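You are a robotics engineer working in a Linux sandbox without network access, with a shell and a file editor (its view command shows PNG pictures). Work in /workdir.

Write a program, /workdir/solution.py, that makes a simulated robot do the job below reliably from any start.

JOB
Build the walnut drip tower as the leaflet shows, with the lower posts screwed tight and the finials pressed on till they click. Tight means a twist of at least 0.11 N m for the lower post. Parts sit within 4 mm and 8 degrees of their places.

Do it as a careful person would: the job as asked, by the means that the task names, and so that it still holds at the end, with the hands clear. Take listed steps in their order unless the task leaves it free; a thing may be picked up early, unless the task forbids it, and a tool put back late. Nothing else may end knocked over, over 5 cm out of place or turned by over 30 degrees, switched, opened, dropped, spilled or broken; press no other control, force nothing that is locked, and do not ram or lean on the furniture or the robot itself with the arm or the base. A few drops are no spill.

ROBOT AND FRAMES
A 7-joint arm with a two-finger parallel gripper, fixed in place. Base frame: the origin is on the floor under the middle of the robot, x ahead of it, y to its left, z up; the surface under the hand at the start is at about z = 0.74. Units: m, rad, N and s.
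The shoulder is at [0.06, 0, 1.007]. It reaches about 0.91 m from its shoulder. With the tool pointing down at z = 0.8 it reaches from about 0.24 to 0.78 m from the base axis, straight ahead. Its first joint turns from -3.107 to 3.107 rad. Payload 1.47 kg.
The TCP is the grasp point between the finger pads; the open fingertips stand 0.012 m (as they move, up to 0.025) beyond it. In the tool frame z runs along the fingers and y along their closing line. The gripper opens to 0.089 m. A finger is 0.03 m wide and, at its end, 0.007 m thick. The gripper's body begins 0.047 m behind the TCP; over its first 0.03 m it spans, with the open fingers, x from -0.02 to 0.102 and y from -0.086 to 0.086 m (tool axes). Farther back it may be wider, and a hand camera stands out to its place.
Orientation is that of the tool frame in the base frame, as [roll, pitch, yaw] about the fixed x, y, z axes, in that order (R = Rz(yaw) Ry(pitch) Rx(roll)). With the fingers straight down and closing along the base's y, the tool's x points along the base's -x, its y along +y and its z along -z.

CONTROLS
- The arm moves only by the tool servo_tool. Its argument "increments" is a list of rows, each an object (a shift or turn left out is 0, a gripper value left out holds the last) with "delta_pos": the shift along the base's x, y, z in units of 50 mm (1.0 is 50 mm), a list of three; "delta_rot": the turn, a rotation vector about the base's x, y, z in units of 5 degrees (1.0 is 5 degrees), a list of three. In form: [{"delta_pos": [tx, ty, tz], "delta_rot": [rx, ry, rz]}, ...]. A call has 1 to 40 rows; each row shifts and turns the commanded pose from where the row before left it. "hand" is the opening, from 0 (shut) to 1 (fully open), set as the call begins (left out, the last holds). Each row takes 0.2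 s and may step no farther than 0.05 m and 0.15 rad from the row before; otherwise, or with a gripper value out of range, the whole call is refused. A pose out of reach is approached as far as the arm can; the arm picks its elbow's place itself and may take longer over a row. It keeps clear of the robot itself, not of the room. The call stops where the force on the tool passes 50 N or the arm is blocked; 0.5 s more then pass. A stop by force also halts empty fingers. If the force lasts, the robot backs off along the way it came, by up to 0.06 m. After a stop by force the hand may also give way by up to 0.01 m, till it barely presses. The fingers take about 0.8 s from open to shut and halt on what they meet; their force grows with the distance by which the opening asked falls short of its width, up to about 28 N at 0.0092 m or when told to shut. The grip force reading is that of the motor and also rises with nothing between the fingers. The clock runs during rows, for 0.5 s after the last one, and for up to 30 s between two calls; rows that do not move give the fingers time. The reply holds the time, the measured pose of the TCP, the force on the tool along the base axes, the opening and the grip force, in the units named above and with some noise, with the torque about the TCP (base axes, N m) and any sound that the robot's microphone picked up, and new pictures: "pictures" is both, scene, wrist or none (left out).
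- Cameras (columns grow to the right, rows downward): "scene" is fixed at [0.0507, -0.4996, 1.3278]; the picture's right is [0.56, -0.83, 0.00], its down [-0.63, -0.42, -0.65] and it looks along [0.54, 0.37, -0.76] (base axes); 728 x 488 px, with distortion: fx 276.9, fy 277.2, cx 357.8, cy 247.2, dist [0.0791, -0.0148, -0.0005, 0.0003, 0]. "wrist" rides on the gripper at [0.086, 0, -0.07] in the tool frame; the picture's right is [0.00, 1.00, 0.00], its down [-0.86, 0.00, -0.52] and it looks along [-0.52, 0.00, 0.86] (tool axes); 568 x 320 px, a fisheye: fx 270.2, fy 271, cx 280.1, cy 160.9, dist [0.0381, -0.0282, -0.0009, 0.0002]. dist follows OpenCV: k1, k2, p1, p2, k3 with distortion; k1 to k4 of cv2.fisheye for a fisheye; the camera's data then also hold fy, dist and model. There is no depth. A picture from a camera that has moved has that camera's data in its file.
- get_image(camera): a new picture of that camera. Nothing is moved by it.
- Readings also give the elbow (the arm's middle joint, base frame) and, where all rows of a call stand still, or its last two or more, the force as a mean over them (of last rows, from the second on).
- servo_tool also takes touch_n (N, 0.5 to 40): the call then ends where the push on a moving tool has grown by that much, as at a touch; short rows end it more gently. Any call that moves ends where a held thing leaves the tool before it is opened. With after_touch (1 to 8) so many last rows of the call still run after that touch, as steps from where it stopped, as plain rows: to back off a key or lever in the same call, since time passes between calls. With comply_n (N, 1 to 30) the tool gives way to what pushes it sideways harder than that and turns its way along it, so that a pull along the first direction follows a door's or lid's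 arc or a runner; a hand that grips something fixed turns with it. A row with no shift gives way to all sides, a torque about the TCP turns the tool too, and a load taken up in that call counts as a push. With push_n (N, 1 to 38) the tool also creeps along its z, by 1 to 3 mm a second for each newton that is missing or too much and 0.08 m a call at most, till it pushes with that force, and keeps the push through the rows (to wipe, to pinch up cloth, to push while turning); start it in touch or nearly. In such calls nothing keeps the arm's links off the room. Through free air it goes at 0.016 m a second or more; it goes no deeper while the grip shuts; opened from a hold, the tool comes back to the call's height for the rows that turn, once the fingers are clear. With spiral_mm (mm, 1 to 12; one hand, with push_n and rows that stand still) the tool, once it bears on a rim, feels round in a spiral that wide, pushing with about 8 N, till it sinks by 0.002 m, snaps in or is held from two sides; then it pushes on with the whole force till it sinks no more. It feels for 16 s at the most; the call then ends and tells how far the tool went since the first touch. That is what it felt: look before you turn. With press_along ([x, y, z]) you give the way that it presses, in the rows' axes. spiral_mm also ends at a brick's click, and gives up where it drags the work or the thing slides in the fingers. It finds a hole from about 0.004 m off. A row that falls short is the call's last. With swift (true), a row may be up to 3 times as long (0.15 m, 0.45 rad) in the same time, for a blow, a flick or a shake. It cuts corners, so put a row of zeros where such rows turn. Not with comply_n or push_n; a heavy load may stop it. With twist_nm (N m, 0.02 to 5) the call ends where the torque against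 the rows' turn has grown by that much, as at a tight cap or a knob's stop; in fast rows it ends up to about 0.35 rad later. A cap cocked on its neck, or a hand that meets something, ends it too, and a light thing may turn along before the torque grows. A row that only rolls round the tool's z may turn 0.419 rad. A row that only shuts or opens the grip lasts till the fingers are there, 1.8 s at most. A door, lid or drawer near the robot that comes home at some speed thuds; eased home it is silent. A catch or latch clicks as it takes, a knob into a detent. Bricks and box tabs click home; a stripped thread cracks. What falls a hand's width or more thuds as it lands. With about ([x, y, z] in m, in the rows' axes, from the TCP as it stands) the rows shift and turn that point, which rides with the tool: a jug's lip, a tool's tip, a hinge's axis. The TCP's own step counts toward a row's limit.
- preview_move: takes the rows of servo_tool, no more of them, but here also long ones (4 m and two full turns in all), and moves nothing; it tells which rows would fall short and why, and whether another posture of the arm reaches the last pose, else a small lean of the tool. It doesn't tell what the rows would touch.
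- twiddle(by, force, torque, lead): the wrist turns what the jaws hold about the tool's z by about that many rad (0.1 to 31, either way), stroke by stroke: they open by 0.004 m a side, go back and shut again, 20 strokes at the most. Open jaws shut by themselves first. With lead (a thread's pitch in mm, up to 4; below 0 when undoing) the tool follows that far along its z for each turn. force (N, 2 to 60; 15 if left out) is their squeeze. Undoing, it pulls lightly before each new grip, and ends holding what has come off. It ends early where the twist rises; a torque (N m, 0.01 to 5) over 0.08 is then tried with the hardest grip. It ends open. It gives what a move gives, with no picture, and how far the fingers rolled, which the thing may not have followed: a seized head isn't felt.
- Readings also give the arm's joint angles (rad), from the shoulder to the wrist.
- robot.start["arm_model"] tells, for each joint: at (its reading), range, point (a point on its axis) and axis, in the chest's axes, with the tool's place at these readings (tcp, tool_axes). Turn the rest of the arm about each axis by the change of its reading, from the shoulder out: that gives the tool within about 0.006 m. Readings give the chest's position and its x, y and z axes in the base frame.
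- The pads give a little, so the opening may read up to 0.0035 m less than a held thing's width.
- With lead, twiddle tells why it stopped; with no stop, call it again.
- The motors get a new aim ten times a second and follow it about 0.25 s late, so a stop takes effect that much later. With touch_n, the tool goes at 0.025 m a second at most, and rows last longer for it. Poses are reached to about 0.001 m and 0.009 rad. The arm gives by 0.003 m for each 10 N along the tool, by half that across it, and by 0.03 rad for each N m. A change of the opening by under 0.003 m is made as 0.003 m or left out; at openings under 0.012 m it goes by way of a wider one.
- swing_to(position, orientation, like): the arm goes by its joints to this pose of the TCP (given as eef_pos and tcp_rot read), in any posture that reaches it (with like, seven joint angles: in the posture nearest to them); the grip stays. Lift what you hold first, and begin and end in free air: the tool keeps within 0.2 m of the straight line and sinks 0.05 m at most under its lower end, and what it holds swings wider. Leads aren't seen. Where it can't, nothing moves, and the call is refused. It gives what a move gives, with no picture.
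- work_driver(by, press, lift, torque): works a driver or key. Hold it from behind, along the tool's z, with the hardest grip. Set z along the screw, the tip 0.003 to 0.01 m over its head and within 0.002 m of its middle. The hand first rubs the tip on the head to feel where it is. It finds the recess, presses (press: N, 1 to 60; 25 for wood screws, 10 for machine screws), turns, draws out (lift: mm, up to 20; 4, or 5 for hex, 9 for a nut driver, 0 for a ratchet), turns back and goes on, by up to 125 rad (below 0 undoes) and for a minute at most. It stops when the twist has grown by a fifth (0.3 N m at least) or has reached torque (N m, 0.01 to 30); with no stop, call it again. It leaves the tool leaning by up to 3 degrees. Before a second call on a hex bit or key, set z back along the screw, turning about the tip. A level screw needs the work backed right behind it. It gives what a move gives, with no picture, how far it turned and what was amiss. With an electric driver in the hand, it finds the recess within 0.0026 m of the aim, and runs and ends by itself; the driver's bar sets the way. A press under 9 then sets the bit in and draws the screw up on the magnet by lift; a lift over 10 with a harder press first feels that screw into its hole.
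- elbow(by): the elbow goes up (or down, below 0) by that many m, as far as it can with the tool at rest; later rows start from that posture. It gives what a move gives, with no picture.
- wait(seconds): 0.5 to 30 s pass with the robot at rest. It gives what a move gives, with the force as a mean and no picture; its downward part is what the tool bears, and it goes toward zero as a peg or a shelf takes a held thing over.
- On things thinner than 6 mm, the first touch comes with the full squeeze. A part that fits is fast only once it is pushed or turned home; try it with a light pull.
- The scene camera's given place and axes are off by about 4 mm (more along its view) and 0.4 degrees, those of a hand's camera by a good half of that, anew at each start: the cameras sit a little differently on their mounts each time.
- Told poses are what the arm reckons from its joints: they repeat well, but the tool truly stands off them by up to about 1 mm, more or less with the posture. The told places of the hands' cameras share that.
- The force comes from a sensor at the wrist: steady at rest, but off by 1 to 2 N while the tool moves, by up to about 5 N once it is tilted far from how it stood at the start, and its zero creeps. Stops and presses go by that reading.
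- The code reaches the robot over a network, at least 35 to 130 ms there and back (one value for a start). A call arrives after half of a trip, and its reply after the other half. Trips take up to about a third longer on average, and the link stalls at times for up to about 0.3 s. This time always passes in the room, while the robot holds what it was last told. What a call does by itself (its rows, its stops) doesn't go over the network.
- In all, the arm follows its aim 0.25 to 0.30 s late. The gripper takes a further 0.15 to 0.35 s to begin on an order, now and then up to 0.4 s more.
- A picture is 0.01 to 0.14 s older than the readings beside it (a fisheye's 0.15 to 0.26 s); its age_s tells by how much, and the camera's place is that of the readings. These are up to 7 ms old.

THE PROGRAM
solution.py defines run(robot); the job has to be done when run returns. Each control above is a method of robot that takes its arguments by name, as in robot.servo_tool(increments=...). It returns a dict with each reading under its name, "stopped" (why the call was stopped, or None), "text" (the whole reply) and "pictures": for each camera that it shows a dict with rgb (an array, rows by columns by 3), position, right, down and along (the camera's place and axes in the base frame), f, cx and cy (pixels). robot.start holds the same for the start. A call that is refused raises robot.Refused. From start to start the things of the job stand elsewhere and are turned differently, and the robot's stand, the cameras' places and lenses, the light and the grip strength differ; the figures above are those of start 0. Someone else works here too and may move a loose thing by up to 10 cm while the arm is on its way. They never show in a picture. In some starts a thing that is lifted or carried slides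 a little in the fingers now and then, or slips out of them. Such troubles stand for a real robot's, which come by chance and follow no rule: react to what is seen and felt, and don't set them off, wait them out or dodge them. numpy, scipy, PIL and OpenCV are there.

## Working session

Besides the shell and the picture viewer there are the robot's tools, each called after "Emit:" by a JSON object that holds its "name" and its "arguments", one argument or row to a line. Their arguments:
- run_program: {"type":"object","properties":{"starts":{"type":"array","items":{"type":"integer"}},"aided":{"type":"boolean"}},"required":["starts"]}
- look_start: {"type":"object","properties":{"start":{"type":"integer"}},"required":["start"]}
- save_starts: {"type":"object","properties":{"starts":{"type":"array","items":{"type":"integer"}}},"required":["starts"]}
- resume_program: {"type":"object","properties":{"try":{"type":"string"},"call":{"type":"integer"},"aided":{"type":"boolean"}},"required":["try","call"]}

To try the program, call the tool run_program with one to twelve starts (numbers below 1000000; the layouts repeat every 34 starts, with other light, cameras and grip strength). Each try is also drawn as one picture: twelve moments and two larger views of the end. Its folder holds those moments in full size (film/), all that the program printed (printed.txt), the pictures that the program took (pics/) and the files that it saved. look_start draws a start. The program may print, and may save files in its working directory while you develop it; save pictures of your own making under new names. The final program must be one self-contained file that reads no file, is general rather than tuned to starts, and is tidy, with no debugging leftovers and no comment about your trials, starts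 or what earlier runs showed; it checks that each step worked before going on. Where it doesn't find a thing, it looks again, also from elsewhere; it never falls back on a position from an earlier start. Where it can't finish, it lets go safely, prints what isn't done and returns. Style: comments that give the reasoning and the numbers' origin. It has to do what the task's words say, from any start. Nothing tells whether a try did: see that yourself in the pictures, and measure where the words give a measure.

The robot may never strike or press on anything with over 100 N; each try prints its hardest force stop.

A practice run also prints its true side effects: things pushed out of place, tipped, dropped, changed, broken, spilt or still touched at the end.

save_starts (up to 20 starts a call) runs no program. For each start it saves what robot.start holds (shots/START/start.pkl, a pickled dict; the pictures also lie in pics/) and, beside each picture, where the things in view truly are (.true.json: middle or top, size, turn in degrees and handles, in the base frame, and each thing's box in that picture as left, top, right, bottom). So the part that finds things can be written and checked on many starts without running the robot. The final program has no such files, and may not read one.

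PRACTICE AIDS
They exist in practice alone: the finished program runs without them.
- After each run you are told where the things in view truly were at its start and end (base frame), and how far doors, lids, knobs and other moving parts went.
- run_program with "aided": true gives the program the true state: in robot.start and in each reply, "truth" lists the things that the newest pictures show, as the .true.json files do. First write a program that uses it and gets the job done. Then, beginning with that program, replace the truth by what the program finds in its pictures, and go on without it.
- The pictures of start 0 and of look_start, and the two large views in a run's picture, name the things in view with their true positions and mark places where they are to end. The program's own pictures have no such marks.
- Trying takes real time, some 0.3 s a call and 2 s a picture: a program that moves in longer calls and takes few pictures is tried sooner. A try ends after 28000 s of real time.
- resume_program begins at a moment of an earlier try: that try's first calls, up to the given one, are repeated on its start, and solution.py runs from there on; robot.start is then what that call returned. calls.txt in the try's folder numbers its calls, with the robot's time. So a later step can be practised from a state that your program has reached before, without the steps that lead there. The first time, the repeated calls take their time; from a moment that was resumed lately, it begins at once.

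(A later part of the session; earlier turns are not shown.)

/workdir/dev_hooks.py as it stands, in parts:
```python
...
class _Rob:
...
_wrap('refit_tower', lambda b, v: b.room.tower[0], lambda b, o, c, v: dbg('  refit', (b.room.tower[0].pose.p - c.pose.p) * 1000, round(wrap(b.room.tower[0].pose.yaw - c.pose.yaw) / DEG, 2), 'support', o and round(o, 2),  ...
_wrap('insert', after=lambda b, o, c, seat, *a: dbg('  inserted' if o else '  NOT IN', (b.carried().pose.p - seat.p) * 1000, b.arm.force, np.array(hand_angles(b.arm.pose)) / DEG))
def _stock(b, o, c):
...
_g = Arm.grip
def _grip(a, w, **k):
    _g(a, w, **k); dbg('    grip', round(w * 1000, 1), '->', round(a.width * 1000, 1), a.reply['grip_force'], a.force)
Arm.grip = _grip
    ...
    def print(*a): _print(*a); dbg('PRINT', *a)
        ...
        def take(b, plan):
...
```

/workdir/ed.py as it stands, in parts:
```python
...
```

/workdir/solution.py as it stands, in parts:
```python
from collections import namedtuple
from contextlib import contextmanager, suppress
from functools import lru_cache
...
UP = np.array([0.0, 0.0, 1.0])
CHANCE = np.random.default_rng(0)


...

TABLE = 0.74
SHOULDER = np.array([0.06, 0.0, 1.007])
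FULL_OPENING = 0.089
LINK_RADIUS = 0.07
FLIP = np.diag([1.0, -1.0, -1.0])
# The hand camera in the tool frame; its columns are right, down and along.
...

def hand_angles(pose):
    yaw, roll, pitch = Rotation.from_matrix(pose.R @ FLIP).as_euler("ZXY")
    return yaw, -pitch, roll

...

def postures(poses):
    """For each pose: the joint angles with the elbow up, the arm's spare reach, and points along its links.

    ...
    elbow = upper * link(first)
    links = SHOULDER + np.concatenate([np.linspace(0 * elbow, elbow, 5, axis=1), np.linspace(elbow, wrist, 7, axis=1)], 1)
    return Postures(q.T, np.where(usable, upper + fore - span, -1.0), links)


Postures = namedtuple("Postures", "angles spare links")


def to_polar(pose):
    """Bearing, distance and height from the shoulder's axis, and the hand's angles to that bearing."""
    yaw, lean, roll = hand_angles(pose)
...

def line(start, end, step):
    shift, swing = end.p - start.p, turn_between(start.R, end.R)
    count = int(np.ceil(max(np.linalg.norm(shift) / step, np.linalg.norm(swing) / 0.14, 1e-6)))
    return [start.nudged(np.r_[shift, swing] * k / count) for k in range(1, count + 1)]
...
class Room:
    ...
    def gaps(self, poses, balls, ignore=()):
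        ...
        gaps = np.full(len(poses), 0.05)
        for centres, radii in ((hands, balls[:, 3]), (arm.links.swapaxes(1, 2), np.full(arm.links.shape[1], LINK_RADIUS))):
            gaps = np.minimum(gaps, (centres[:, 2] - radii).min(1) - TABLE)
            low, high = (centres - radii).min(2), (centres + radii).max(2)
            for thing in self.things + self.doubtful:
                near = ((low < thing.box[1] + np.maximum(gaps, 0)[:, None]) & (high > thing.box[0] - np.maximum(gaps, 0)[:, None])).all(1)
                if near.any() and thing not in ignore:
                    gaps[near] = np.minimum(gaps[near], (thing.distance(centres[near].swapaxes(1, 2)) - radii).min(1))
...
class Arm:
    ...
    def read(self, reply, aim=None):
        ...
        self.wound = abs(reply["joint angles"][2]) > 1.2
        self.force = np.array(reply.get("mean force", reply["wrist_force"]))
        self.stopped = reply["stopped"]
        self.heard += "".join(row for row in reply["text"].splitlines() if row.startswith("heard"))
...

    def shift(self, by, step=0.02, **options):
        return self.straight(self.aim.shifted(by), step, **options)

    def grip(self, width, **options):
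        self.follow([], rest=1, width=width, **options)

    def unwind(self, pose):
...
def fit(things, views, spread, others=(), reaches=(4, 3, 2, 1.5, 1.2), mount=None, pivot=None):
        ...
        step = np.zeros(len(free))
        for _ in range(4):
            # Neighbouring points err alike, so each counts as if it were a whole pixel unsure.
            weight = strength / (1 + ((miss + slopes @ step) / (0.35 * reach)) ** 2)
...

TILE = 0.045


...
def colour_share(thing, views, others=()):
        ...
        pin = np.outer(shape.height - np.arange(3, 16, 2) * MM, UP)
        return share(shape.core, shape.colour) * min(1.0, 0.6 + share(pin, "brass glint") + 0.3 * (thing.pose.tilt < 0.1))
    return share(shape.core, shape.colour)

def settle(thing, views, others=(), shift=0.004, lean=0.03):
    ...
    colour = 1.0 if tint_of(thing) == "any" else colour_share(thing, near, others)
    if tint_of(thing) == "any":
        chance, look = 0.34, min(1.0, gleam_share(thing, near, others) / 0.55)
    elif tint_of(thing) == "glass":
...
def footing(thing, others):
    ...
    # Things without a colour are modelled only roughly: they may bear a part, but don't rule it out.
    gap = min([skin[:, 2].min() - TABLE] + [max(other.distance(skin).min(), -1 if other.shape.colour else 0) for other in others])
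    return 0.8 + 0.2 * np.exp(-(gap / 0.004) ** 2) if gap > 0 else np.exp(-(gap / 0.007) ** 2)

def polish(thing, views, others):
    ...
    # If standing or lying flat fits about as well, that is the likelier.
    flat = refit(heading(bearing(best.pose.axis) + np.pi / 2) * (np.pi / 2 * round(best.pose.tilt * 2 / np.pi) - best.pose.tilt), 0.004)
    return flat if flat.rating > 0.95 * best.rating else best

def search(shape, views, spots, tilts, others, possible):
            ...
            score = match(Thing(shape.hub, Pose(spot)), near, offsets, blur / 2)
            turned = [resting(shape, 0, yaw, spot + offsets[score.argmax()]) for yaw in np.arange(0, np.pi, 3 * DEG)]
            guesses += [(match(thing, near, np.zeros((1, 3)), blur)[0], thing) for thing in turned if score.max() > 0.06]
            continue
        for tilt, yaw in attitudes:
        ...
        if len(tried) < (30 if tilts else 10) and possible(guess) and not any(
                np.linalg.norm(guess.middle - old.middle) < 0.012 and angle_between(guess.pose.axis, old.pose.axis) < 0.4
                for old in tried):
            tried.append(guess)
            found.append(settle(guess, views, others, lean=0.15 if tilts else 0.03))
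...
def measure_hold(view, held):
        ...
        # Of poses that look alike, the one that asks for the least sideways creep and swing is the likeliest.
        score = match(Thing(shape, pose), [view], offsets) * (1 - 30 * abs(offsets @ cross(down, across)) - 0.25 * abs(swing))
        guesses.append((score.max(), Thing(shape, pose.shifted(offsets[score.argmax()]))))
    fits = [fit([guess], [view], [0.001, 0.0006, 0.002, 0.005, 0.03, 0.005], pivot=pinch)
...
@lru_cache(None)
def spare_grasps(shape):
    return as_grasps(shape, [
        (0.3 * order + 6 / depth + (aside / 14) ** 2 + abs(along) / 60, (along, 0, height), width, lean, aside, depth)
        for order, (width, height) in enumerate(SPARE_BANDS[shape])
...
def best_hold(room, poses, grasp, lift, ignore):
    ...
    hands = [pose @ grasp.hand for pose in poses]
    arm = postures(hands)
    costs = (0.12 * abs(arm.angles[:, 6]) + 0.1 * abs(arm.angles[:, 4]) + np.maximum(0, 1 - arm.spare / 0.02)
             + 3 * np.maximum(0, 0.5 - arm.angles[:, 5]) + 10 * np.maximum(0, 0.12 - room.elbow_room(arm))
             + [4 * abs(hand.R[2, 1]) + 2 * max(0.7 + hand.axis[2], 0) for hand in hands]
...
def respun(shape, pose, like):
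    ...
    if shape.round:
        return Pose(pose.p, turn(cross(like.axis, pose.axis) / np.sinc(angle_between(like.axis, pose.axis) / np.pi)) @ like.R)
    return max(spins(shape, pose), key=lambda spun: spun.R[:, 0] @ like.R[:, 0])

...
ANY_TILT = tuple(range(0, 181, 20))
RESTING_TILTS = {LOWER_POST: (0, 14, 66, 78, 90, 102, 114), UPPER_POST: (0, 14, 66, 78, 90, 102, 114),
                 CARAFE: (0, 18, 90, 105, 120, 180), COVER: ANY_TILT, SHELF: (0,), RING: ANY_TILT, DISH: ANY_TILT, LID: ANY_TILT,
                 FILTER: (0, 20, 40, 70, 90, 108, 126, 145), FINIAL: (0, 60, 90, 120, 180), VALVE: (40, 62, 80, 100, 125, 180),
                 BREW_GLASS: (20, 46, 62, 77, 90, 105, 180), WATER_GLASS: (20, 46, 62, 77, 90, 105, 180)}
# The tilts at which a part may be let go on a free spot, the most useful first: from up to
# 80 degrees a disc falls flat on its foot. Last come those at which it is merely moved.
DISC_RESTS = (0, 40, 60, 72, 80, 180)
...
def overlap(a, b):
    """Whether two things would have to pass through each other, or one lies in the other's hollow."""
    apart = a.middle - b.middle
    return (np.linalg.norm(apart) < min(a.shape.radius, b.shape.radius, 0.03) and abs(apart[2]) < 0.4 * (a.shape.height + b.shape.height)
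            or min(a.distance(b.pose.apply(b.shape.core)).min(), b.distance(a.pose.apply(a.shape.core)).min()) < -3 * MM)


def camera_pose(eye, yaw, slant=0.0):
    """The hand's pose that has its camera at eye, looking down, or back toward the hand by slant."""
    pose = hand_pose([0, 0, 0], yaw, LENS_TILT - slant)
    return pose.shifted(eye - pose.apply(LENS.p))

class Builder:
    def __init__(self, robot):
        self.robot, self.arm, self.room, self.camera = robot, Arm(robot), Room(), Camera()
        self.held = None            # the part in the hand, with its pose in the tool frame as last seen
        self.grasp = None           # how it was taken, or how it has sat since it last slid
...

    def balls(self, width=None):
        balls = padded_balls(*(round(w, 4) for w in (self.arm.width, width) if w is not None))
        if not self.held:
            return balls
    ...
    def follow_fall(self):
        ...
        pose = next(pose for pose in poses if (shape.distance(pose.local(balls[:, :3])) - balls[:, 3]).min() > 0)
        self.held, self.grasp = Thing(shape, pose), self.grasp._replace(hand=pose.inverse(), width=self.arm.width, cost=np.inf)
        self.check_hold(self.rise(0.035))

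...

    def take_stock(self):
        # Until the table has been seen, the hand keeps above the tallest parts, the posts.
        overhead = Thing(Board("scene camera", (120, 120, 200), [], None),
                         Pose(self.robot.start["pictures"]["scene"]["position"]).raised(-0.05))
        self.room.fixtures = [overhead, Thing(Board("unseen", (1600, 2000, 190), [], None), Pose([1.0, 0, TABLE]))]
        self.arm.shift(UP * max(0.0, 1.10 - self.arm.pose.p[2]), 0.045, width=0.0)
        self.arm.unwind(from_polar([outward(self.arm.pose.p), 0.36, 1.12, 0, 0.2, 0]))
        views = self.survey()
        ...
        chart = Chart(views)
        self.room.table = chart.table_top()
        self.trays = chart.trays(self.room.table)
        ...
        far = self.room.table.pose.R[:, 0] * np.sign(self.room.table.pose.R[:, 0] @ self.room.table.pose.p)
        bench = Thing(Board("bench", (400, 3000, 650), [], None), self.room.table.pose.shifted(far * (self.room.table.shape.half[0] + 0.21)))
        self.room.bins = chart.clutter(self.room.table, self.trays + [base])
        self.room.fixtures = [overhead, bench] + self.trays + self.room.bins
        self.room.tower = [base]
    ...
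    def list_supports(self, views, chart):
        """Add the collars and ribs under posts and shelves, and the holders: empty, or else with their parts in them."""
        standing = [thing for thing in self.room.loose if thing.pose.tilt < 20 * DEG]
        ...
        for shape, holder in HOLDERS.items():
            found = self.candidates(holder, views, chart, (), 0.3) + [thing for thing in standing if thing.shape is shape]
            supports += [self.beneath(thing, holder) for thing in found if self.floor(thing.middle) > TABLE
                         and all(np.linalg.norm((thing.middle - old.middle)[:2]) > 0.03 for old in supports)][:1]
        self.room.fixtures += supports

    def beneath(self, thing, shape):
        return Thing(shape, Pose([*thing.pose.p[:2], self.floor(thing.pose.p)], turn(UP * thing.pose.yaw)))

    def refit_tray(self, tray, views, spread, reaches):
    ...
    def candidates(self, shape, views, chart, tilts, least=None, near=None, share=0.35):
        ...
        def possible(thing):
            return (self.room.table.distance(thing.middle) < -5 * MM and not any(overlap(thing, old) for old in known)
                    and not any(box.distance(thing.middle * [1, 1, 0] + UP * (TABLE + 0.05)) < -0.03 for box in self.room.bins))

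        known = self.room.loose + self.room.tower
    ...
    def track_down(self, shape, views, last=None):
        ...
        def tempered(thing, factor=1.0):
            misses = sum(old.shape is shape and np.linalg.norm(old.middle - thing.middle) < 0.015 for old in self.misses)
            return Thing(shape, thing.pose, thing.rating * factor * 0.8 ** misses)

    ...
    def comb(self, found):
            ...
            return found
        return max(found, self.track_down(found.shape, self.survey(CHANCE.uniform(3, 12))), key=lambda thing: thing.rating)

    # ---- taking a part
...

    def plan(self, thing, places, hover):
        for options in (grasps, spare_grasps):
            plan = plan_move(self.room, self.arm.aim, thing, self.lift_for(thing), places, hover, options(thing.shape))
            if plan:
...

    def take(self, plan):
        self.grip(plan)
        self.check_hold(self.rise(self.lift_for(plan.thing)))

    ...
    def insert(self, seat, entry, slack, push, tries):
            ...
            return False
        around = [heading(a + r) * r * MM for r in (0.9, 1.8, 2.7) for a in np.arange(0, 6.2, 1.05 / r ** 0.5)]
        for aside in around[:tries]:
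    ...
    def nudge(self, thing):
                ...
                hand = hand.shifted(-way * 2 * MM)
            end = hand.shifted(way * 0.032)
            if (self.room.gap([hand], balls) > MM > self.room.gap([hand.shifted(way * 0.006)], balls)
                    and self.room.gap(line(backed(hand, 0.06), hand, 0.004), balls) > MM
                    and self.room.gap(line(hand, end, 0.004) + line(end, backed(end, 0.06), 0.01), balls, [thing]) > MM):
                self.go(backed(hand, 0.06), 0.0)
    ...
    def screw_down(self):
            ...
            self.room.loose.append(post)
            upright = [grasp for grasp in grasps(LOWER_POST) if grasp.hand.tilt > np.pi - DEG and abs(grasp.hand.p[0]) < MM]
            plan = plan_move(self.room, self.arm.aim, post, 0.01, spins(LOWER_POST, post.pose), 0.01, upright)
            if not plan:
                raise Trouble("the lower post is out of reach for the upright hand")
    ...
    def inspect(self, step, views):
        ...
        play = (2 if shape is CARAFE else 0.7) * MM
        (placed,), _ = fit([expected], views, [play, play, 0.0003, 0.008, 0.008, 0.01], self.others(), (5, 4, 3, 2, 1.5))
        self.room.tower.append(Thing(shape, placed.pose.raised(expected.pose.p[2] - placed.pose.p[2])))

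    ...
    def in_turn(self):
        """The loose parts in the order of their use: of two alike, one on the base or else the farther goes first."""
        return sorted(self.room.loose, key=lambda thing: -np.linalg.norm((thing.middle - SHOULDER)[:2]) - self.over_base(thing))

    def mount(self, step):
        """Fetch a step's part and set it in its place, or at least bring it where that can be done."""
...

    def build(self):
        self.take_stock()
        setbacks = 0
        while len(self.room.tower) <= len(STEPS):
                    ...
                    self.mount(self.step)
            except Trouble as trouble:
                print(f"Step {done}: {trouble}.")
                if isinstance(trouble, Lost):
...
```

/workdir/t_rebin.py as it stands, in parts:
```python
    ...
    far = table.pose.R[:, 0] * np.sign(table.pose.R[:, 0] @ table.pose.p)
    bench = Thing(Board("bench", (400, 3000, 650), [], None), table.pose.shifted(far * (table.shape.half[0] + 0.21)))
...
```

```bash
cd /workdir; cat > /tmp/e.py <<'EOF'
from ed import *
sub('10','from collections import namedtuple\n','''"""Build the walnut drip tower.

The hand camera surveys the table, and every part is found by fitting a model of
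its outline to the pictures' edges. Then the leaflet's steps are taken in turn:
choose a grasp and a free way, look again from close by, take the part, see how
it sits in the fingers, lower it onto its seat by touch, and inspect the result.
A part that has been moved or has slipped is searched for and taken anew.

Lengths are in m and angles in rad, except in tables that name another unit.
"""
from collections import namedtuple
''')
sub('10','CHANCE = np.random.default_rng(0)\n','CHANCE = np.random.default_rng(0)       # varies the second try at anything\n')

# ---- arm
sub('30','''TABLE = 0.74
SHOULDER''','''# These figures and those of the hand are from the robot's description.
TABLE = 0.74
SHOULDER''')
sub('30','LINK_RADIUS = 0.07\n','LINK_RADIUS = 0.07      # of upper arm and forearm, with a margin\n')
sub('30','''def hand_angles(pose):
''','''def hand_angles(pose):
    """The yaw, lean and roll of hand_pose."""
''')
sub('30','''    links = SHOULDER + np.concatenate([np.linspace(0 * elbow, elbow, 5, axis=1), np.linspace(elbow, wrist, 7, axis=1)], 1)
    return Postures(q.T, np.where(usable, upper + fore - span, -1.0), links)


Postures = namedtuple("Postures", "angles spare links")
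''','''    links = np.concatenate([np.linspace(0 * elbow, elbow, 5, axis=1), np.linspace(elbow, wrist, 7, axis=1)], 1)
    return Postures(q.T, np.where(usable, upper + fore - span, -1.0), SHOULDER + links)
''')
sub('30','''def postures(poses):
''','''Postures = namedtuple("Postures", "angles spare links")


def postures(poses):
''')
sub('30','''        for centres, radii in ((hands, balls[:, 3]), (arm.links.swapaxes(1, 2), np.full(arm.links.shape[1], LINK_RADIUS))):
''','''        links = arm.links.swapaxes(1, 2), np.full(arm.links.shape[1], LINK_RADIUS)
        for centres, radii in ((hands, balls[:, 3]), links):
''')
sub('30','''                near = ((low < thing.box[1] + np.maximum(gaps, 0)[:, None]) & (high > thing.box[0] - np.maximum(gaps, 0)[:, None])).all(1)
''','''                margin = np.maximum(gaps, 0)[:, None]
                near = ((low < thing.box[1] + margin) & (high > thing.box[0] - margin)).all(1)
''')
sub('30','''def line(start, end, step):
''','''def line(start, end, step):
    """Poses along a straight way, within the 0.15 rad that a row may turn."""
''')
sub('30','''        self.force = np.array(reply.get("mean force", reply["wrist_force"]))
''','')
sub('30','''    def shift(self, by, step=0.02, **options):
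        return self.straight(self.aim.shifted(by), step, **options)

    def grip(self, width, **options):
        self.follow([], rest=1, width=width, **options)
''','''    def grip(self, width):
        self.follow([], rest=1, width=width)
''')
sub('70','''        self.arm.shift(UP * max(0.0, 1.10 - self.arm.pose.p[2]), 0.045, width=0.0)
''','''        self.arm.straight(self.arm.aim.raised(max(0.0, 1.10 - self.arm.pose.p[2])), 0.045, width=0.0)
''')

# ---- find
sub('50','''        return share(shape.core, shape.colour) * min(1.0, 0.6 + share(pin, "brass glint") + 0.3 * (thing.pose.tilt < 0.1))
''','''        right_end_up = 0.6 + share(pin, "brass glint") + 0.3 * (thing.pose.tilt < 0.1)
        return share(shape.core, shape.colour) * min(1.0, right_end_up)
''')
sub('50','''    gap = min([skin[:, 2].min() - TABLE] + [max(other.distance(skin).min(), -1 if other.shape.colour else 0) for other in others])
''','''    gaps = [max(other.distance(skin).min(), -1 if other.shape.colour else 0) for other in others]
    gap = min(gaps + [skin[:, 2].min() - TABLE])
''')
sub('50','''    flat = refit(heading(bearing(best.pose.axis) + np.pi / 2) * (np.pi / 2 * round(best.pose.tilt * 2 / np.pi) - best.pose.tilt), 0.004)
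''','''    to_flat = np.pi / 2 * round(best.pose.tilt * 2 / np.pi) - best.pose.tilt
    flat = refit(heading(bearing(best.pose.axis) + np.pi / 2) * to_flat, 0.004)
''')
sub('50','''            turned = [resting(shape, 0, yaw, spot + offsets[score.argmax()]) for yaw in np.arange(0, np.pi, 3 * DEG)]
            guesses += [(match(thing, near, np.zeros((1, 3)), blur)[0], thing) for thing in turned if score.max() > 0.06]
''','''            for yaw in np.arange(0, np.pi, 3 * DEG) if score.max() > 0.06 else ():
                thing = resting(shape, 0, yaw, spot + offsets[score.argmax()])
                guesses.append((match(thing, near, np.zeros((1, 3)), blur)[0], thing))
''')
sub('50','''                np.linalg.norm(guess.middle - old.middle) < 0.012 and angle_between(guess.pose.axis, old.pose.axis) < 0.4
                for old in tried):
''','''                np.linalg.norm(guess.middle - old.middle) < 0.012
                and angle_between(guess.pose.axis, old.pose.axis) < 0.4 for old in tried):
''')
sub('50','''        score = match(Thing(shape, pose), [view], offsets) * (1 - 30 * abs(offsets @ cross(down, across)) - 0.25 * abs(swing))
''','''        likelihood = 1 - 30 * abs(offsets @ cross(down, across)) - 0.25 * abs(swing)
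        score = match(Thing(shape, pose), [view], offsets) * likelihood
''')
sub('50','''    if tint_of(thing) == "any":
        chance, look''','''    # chance: the share of an outline that meets edges just anywhere. Glass is told by its gleam or veil.
    if tint_of(thing) == "any":
        chance, look''')
sub('50','TILE = 0.045\n','TILE = 0.045        # a search tries the offsets within one such square at a time\n')

# ---- plan
sub('60','''        return Pose(pose.p, turn(cross(like.axis, pose.axis) / np.sinc(angle_between(like.axis, pose.axis) / np.pi)) @ like.R)
''','''        swing = cross(like.axis, pose.axis) / np.sinc(angle_between(like.axis, pose.axis) / np.pi)
        return Pose(pose.p, turn(swing) @ like.R)
''')
sub('60','''    arm = postures(hands)
    costs''','''    arm = postures(hands)
    # What suits: the wrist's joints near their middles, reach to spare, room for the elbow, level pads, fingers down.
    costs''')
sub('60','''def spare_grasps(shape):
''','''def spare_grasps(shape):
    """The ways to hold a part that has fallen or is hemmed in."""
''')

# ---- job
span('70','RESTING_TILTS = {','# The tilts at which a part may be let go','''RESTING_TILTS = {LOWER_POST: (0, 14, 66, 78, 90, 102, 114), UPPER_POST: (0, 14, 66, 78, 90, 102, 114),
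                 COVER: ANY_TILT, RING: ANY_TILT, DISH: ANY_TILT, LID: ANY_TILT, SHELF: (0,),
                 CARAFE: (0, 18, 90, 105, 120, 180), FILTER: (0, 20, 40, 70, 90, 108, 126, 145),
                 FINIAL: (0, 60, 90, 120, 180), VALVE: (40, 62, 80, 100, 125, 180),
                 BREW_GLASS: (20, 46, 62, 77, 90, 105, 180), WATER_GLASS: (20, 46, 62, 77, 90, 105, 180)}
''')
span('70','    apart = a.middle - b.middle','def camera_pose','''    apart = a.middle - b.middle
    if (np.linalg.norm(apart) < min(a.shape.radius, b.shape.radius, 0.03)
            and abs(apart[2]) < 0.4 * (a.shape.height + b.shape.height)):
        return True
    return min(a.distance(b.pose.apply(b.shape.core)).min(), b.distance(a.pose.apply(a.shape.core)).min()) < -3 * MM


''')
sub('70','''        self.held, self.grasp = Thing(shape, pose), self.grasp._replace(hand=pose.inverse(), width=self.arm.width, cost=np.inf)
''','''        self.held = Thing(shape, pose)
        self.grasp = self.grasp._replace(hand=pose.inverse(), width=self.arm.width, cost=np.inf)
''')
span('70','        self.room.table = chart.table_top()','        self.room.fixtures = [overhead, bench]','''        table = self.room.table = chart.table_top()
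        self.trays = chart.trays(table)
        found = self.candidates(BASE, views, chart, ())
        if not found:
            raise Trouble("the base is nowhere to be seen")
        base = found[0]
        # Behind the table stands a higher bench with the leaflet, so the hand keeps this side of the far edge.
        far = table.pose.R[:, 0] * np.sign(table.pose.R[:, 0] @ table.pose.p)
        bench = Thing(Board("bench", (400, 3000, 650), [], None), table.pose.shifted(far * (table.shape.half[0] + 0.21)))
        self.room.bins = chart.clutter(table, self.trays + [base])
''')
sub('70','''bench = Thing(Board("bench", (400, 3000, 650), [], None), table.pose.shifted(far * (table.shape.half[0] + 0.21)))''',
'''bench = Thing(Board("bench", (400, 3000, 650), [], None),
                      table.pose.shifted(far * (table.shape.half[0] + 0.21)))''')
sub('70','''        """Add the collars and ribs under posts and shelves, and the holders: empty, or else with their parts in them."""''',
'''        """Add the collars and ribs under posts and shelves, and the holders, whether empty or not."""''')
sub('70','''            found = self.candidates(holder, views, chart, (), 0.3) + [thing for thing in standing if thing.shape is shape]
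''','''            found = self.candidates(holder, views, chart, (), 0.3)
            found += [thing for thing in standing if thing.shape is shape]
''')
sub('70','''            return (self.room.table.distance(thing.middle) < -5 * MM and not any(overlap(thing, old) for old in known)
                    and not any(box.distance(thing.middle * [1, 1, 0] + UP * (TABLE + 0.05)) < -0.03 for box in self.room.bins))
''','''            low = thing.middle * [1, 1, 0] + UP * (TABLE + 0.05)
            return (self.room.table.distance(thing.middle) < -5 * MM and not any(overlap(thing, old) for old in known)
                    and not any(box.distance(low) < -0.03 for box in self.room.bins))
''')
sub('70','''            misses = sum(old.shape is shape and np.linalg.norm(old.middle - thing.middle) < 0.015 for old in self.misses)
''','''            misses = sum(np.linalg.norm(old.middle - thing.middle) < 0.015 for old in self.misses if old.shape is shape)
''')
sub('70','''        return max(found, self.track_down(found.shape, self.survey(CHANCE.uniform(3, 12))), key=lambda thing: thing.rating)
''','''        other = self.track_down(found.shape, self.survey(CHANCE.uniform(3, 12)))
        return max(found, other, key=lambda thing: thing.rating)
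''')
sub('70','''            end = hand.shifted(way * 0.032)
''','''            end = hand.shifted(way * 0.032)
            stroke = line(hand, end, 0.004) + line(end, backed(end, 0.06), 0.01)
''')
sub('70','''self.room.gap(line(hand, end, 0.004) + line(end, backed(end, 0.06), 0.01), balls, [thing]) > MM''','''self.room.gap(stroke, balls, [thing]) > MM''')
sub('70','''            upright = [grasp for grasp in grasps(LOWER_POST) if grasp.hand.tilt > np.pi - DEG and abs(grasp.hand.p[0]) < MM]
''','''            upright = [grasp for grasp in grasps(LOWER_POST)
                       if grasp.hand.tilt > np.pi - DEG and abs(grasp.hand.p[0]) < MM]
''')
sub('70','''        (placed,), _ = fit([expected], views, [play, play, 0.0003, 0.008, 0.008, 0.01], self.others(), (5, 4, 3, 2, 1.5))
''','''        spread = [play, play, 0.0003, 0.008, 0.008, 0.01]
        (placed,), _ = fit([expected], views, spread, self.others(), (5, 4, 3, 2, 1.5))
''')
sub('70','''        return sorted(self.room.loose, key=lambda thing: -np.linalg.norm((thing.middle - SHOULDER)[:2]) - self.over_base(thing))
''','''        return sorted(self.room.loose,
                      key=lambda thing: -np.linalg.norm((thing.middle - SHOULDER)[:2]) - self.over_base(thing))
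''')
sub('70','''class Builder:
    def __init__''','''class Builder:
    """The job, and what is known of the room as it goes on."""

    def __init__''')
sub('70','''    def balls(self, width=None):
''','''    def balls(self, width=None):
        """The hand, at its present opening and at another, with the part in it."""
''')
sub('70','''    def take_stock(self):
''','''    def take_stock(self):
        """Find the table, what stands on it and all the parts."""
''')
sub('70','''    def beneath(self, thing, shape):
''','''    def beneath(self, thing, shape):
        """A shape that stands on the floor under a thing."""
''')
sub('70','''    def plan(self, thing, places, hover):
''','''    def plan(self, thing, places, hover):
        """How to bring a thing to one of the places, with a usual grasp if one will do; None if there is no way."""
''')
sub('70','''    def take(self, plan):
''','''    def take(self, plan):
        """Grip a part, lift it clear, and see how it sits."""
''')
sub('70','''        for _ in range(4):
            self.arm.read(self.robot.twiddle''','''        # The thread has a pitch of 1 mm, and a call's 30 rad are nearly five turns.
        for _ in range(4):
            self.arm.read(self.robot.twiddle''')
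sub('70','''    def build(self):
''','''    def build(self):
        """Work through the leaflet. After a setback, the hand is freed and what is lost is found before going on."""
''')
sub('70','''            except Trouble as trouble:
                print(f"Step {done}''','''            except (Trouble, self.robot.Refused) as trouble:
                print(f"Step {done}''')
sub('70','''        around = [heading(a + r)''','''        # The tightest holes leave 0.6 mm of play a side, so the tries lie about 0.9 mm apart.
        around = [heading(a + r)''')
EOF
python3 /tmp/e.py; sed -i 's/b.arm.force/np.array(b.arm.reply["wrist_force"])/; s/a.force)/np.array(a.reply["wrist_force"]))/; s/def _grip(a, w, \*\*k):/def _grip(a, w):/; s/_g(a, w, \*\*k)/_g(a, w)/' dev_hooks.py; python3 mk.py final;  awk 'length>120{print FILENAME":"FNR": "$0}' src/*.py; grep -n "\.force\|arm.shift\|self.shift" src/*.py
python3 - <<'EOF'
import ast,re,builtins
s=open('/workdir/solution.py').read(); t=ast.parse(s)
names=[n.name for n in ast.walk(t) if isinstance(n,(ast.FunctionDef,ast.ClassDef))]
names+=[x.id for n in t.body if isinstance(n,ast.Assign) for x in n.targets if isinstance(x,ast.Name)]
names+=[a.asname or a.name for n in t.body if isinstance(n,(ast.Import,ast.ImportFrom)) for a in n.names]
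names+=list({n.attr for n in ast.walk(t) if isinstance(n,ast.Attribute) and isinstance(n.ctx,ast.Store)})
used={n.id for n in ast.walk(t) if isinstance(n,ast.Name) and isinstance(n.ctx,ast.Load)}|{n.attr for n in ast.walk(t) if isinstance(n,ast.Attribute) and isinstance(n.ctx,ast.Load)}
print('unused',[n for n in names if n not in used and not n.startswith('__')])
bound={n.id for n in ast.walk(t) if isinstance(n,ast.Name) and isinstance(n.ctx,ast.Store)}|set(names)|{a.arg for n in ast.walk(t) if isinstance(n,ast.arguments) for a in n.args+n.kwonlyargs+[n.vararg,n.kwarg] if a}|set(dir(builtins))|{n.name for n in ast.walk(t) if isinstance(n,ast.ExceptHandler)}
print('unbound',{n.id for n in ast.walk(t) if isinstance(n,ast.Name)}-bound)
print(len(s.splitlines()))
EOF
```

```text
src/10_geom.py:89:        return self.shifted(UP * height)
unused []
unbound set()
2199
```

```bash
cd /workdir; cp -r src /tmp/src_bak7; cp solution.py /tmp/solution_v7.py; md5sum solution.py; df -h /workdir | tail -1; du -sh runs
```

```text
5da880578ba9b3788f32c757ac6e5f7f  solution.py
/dev/vda        252G  7.2G   74G   9% /
5.5G	runs
```

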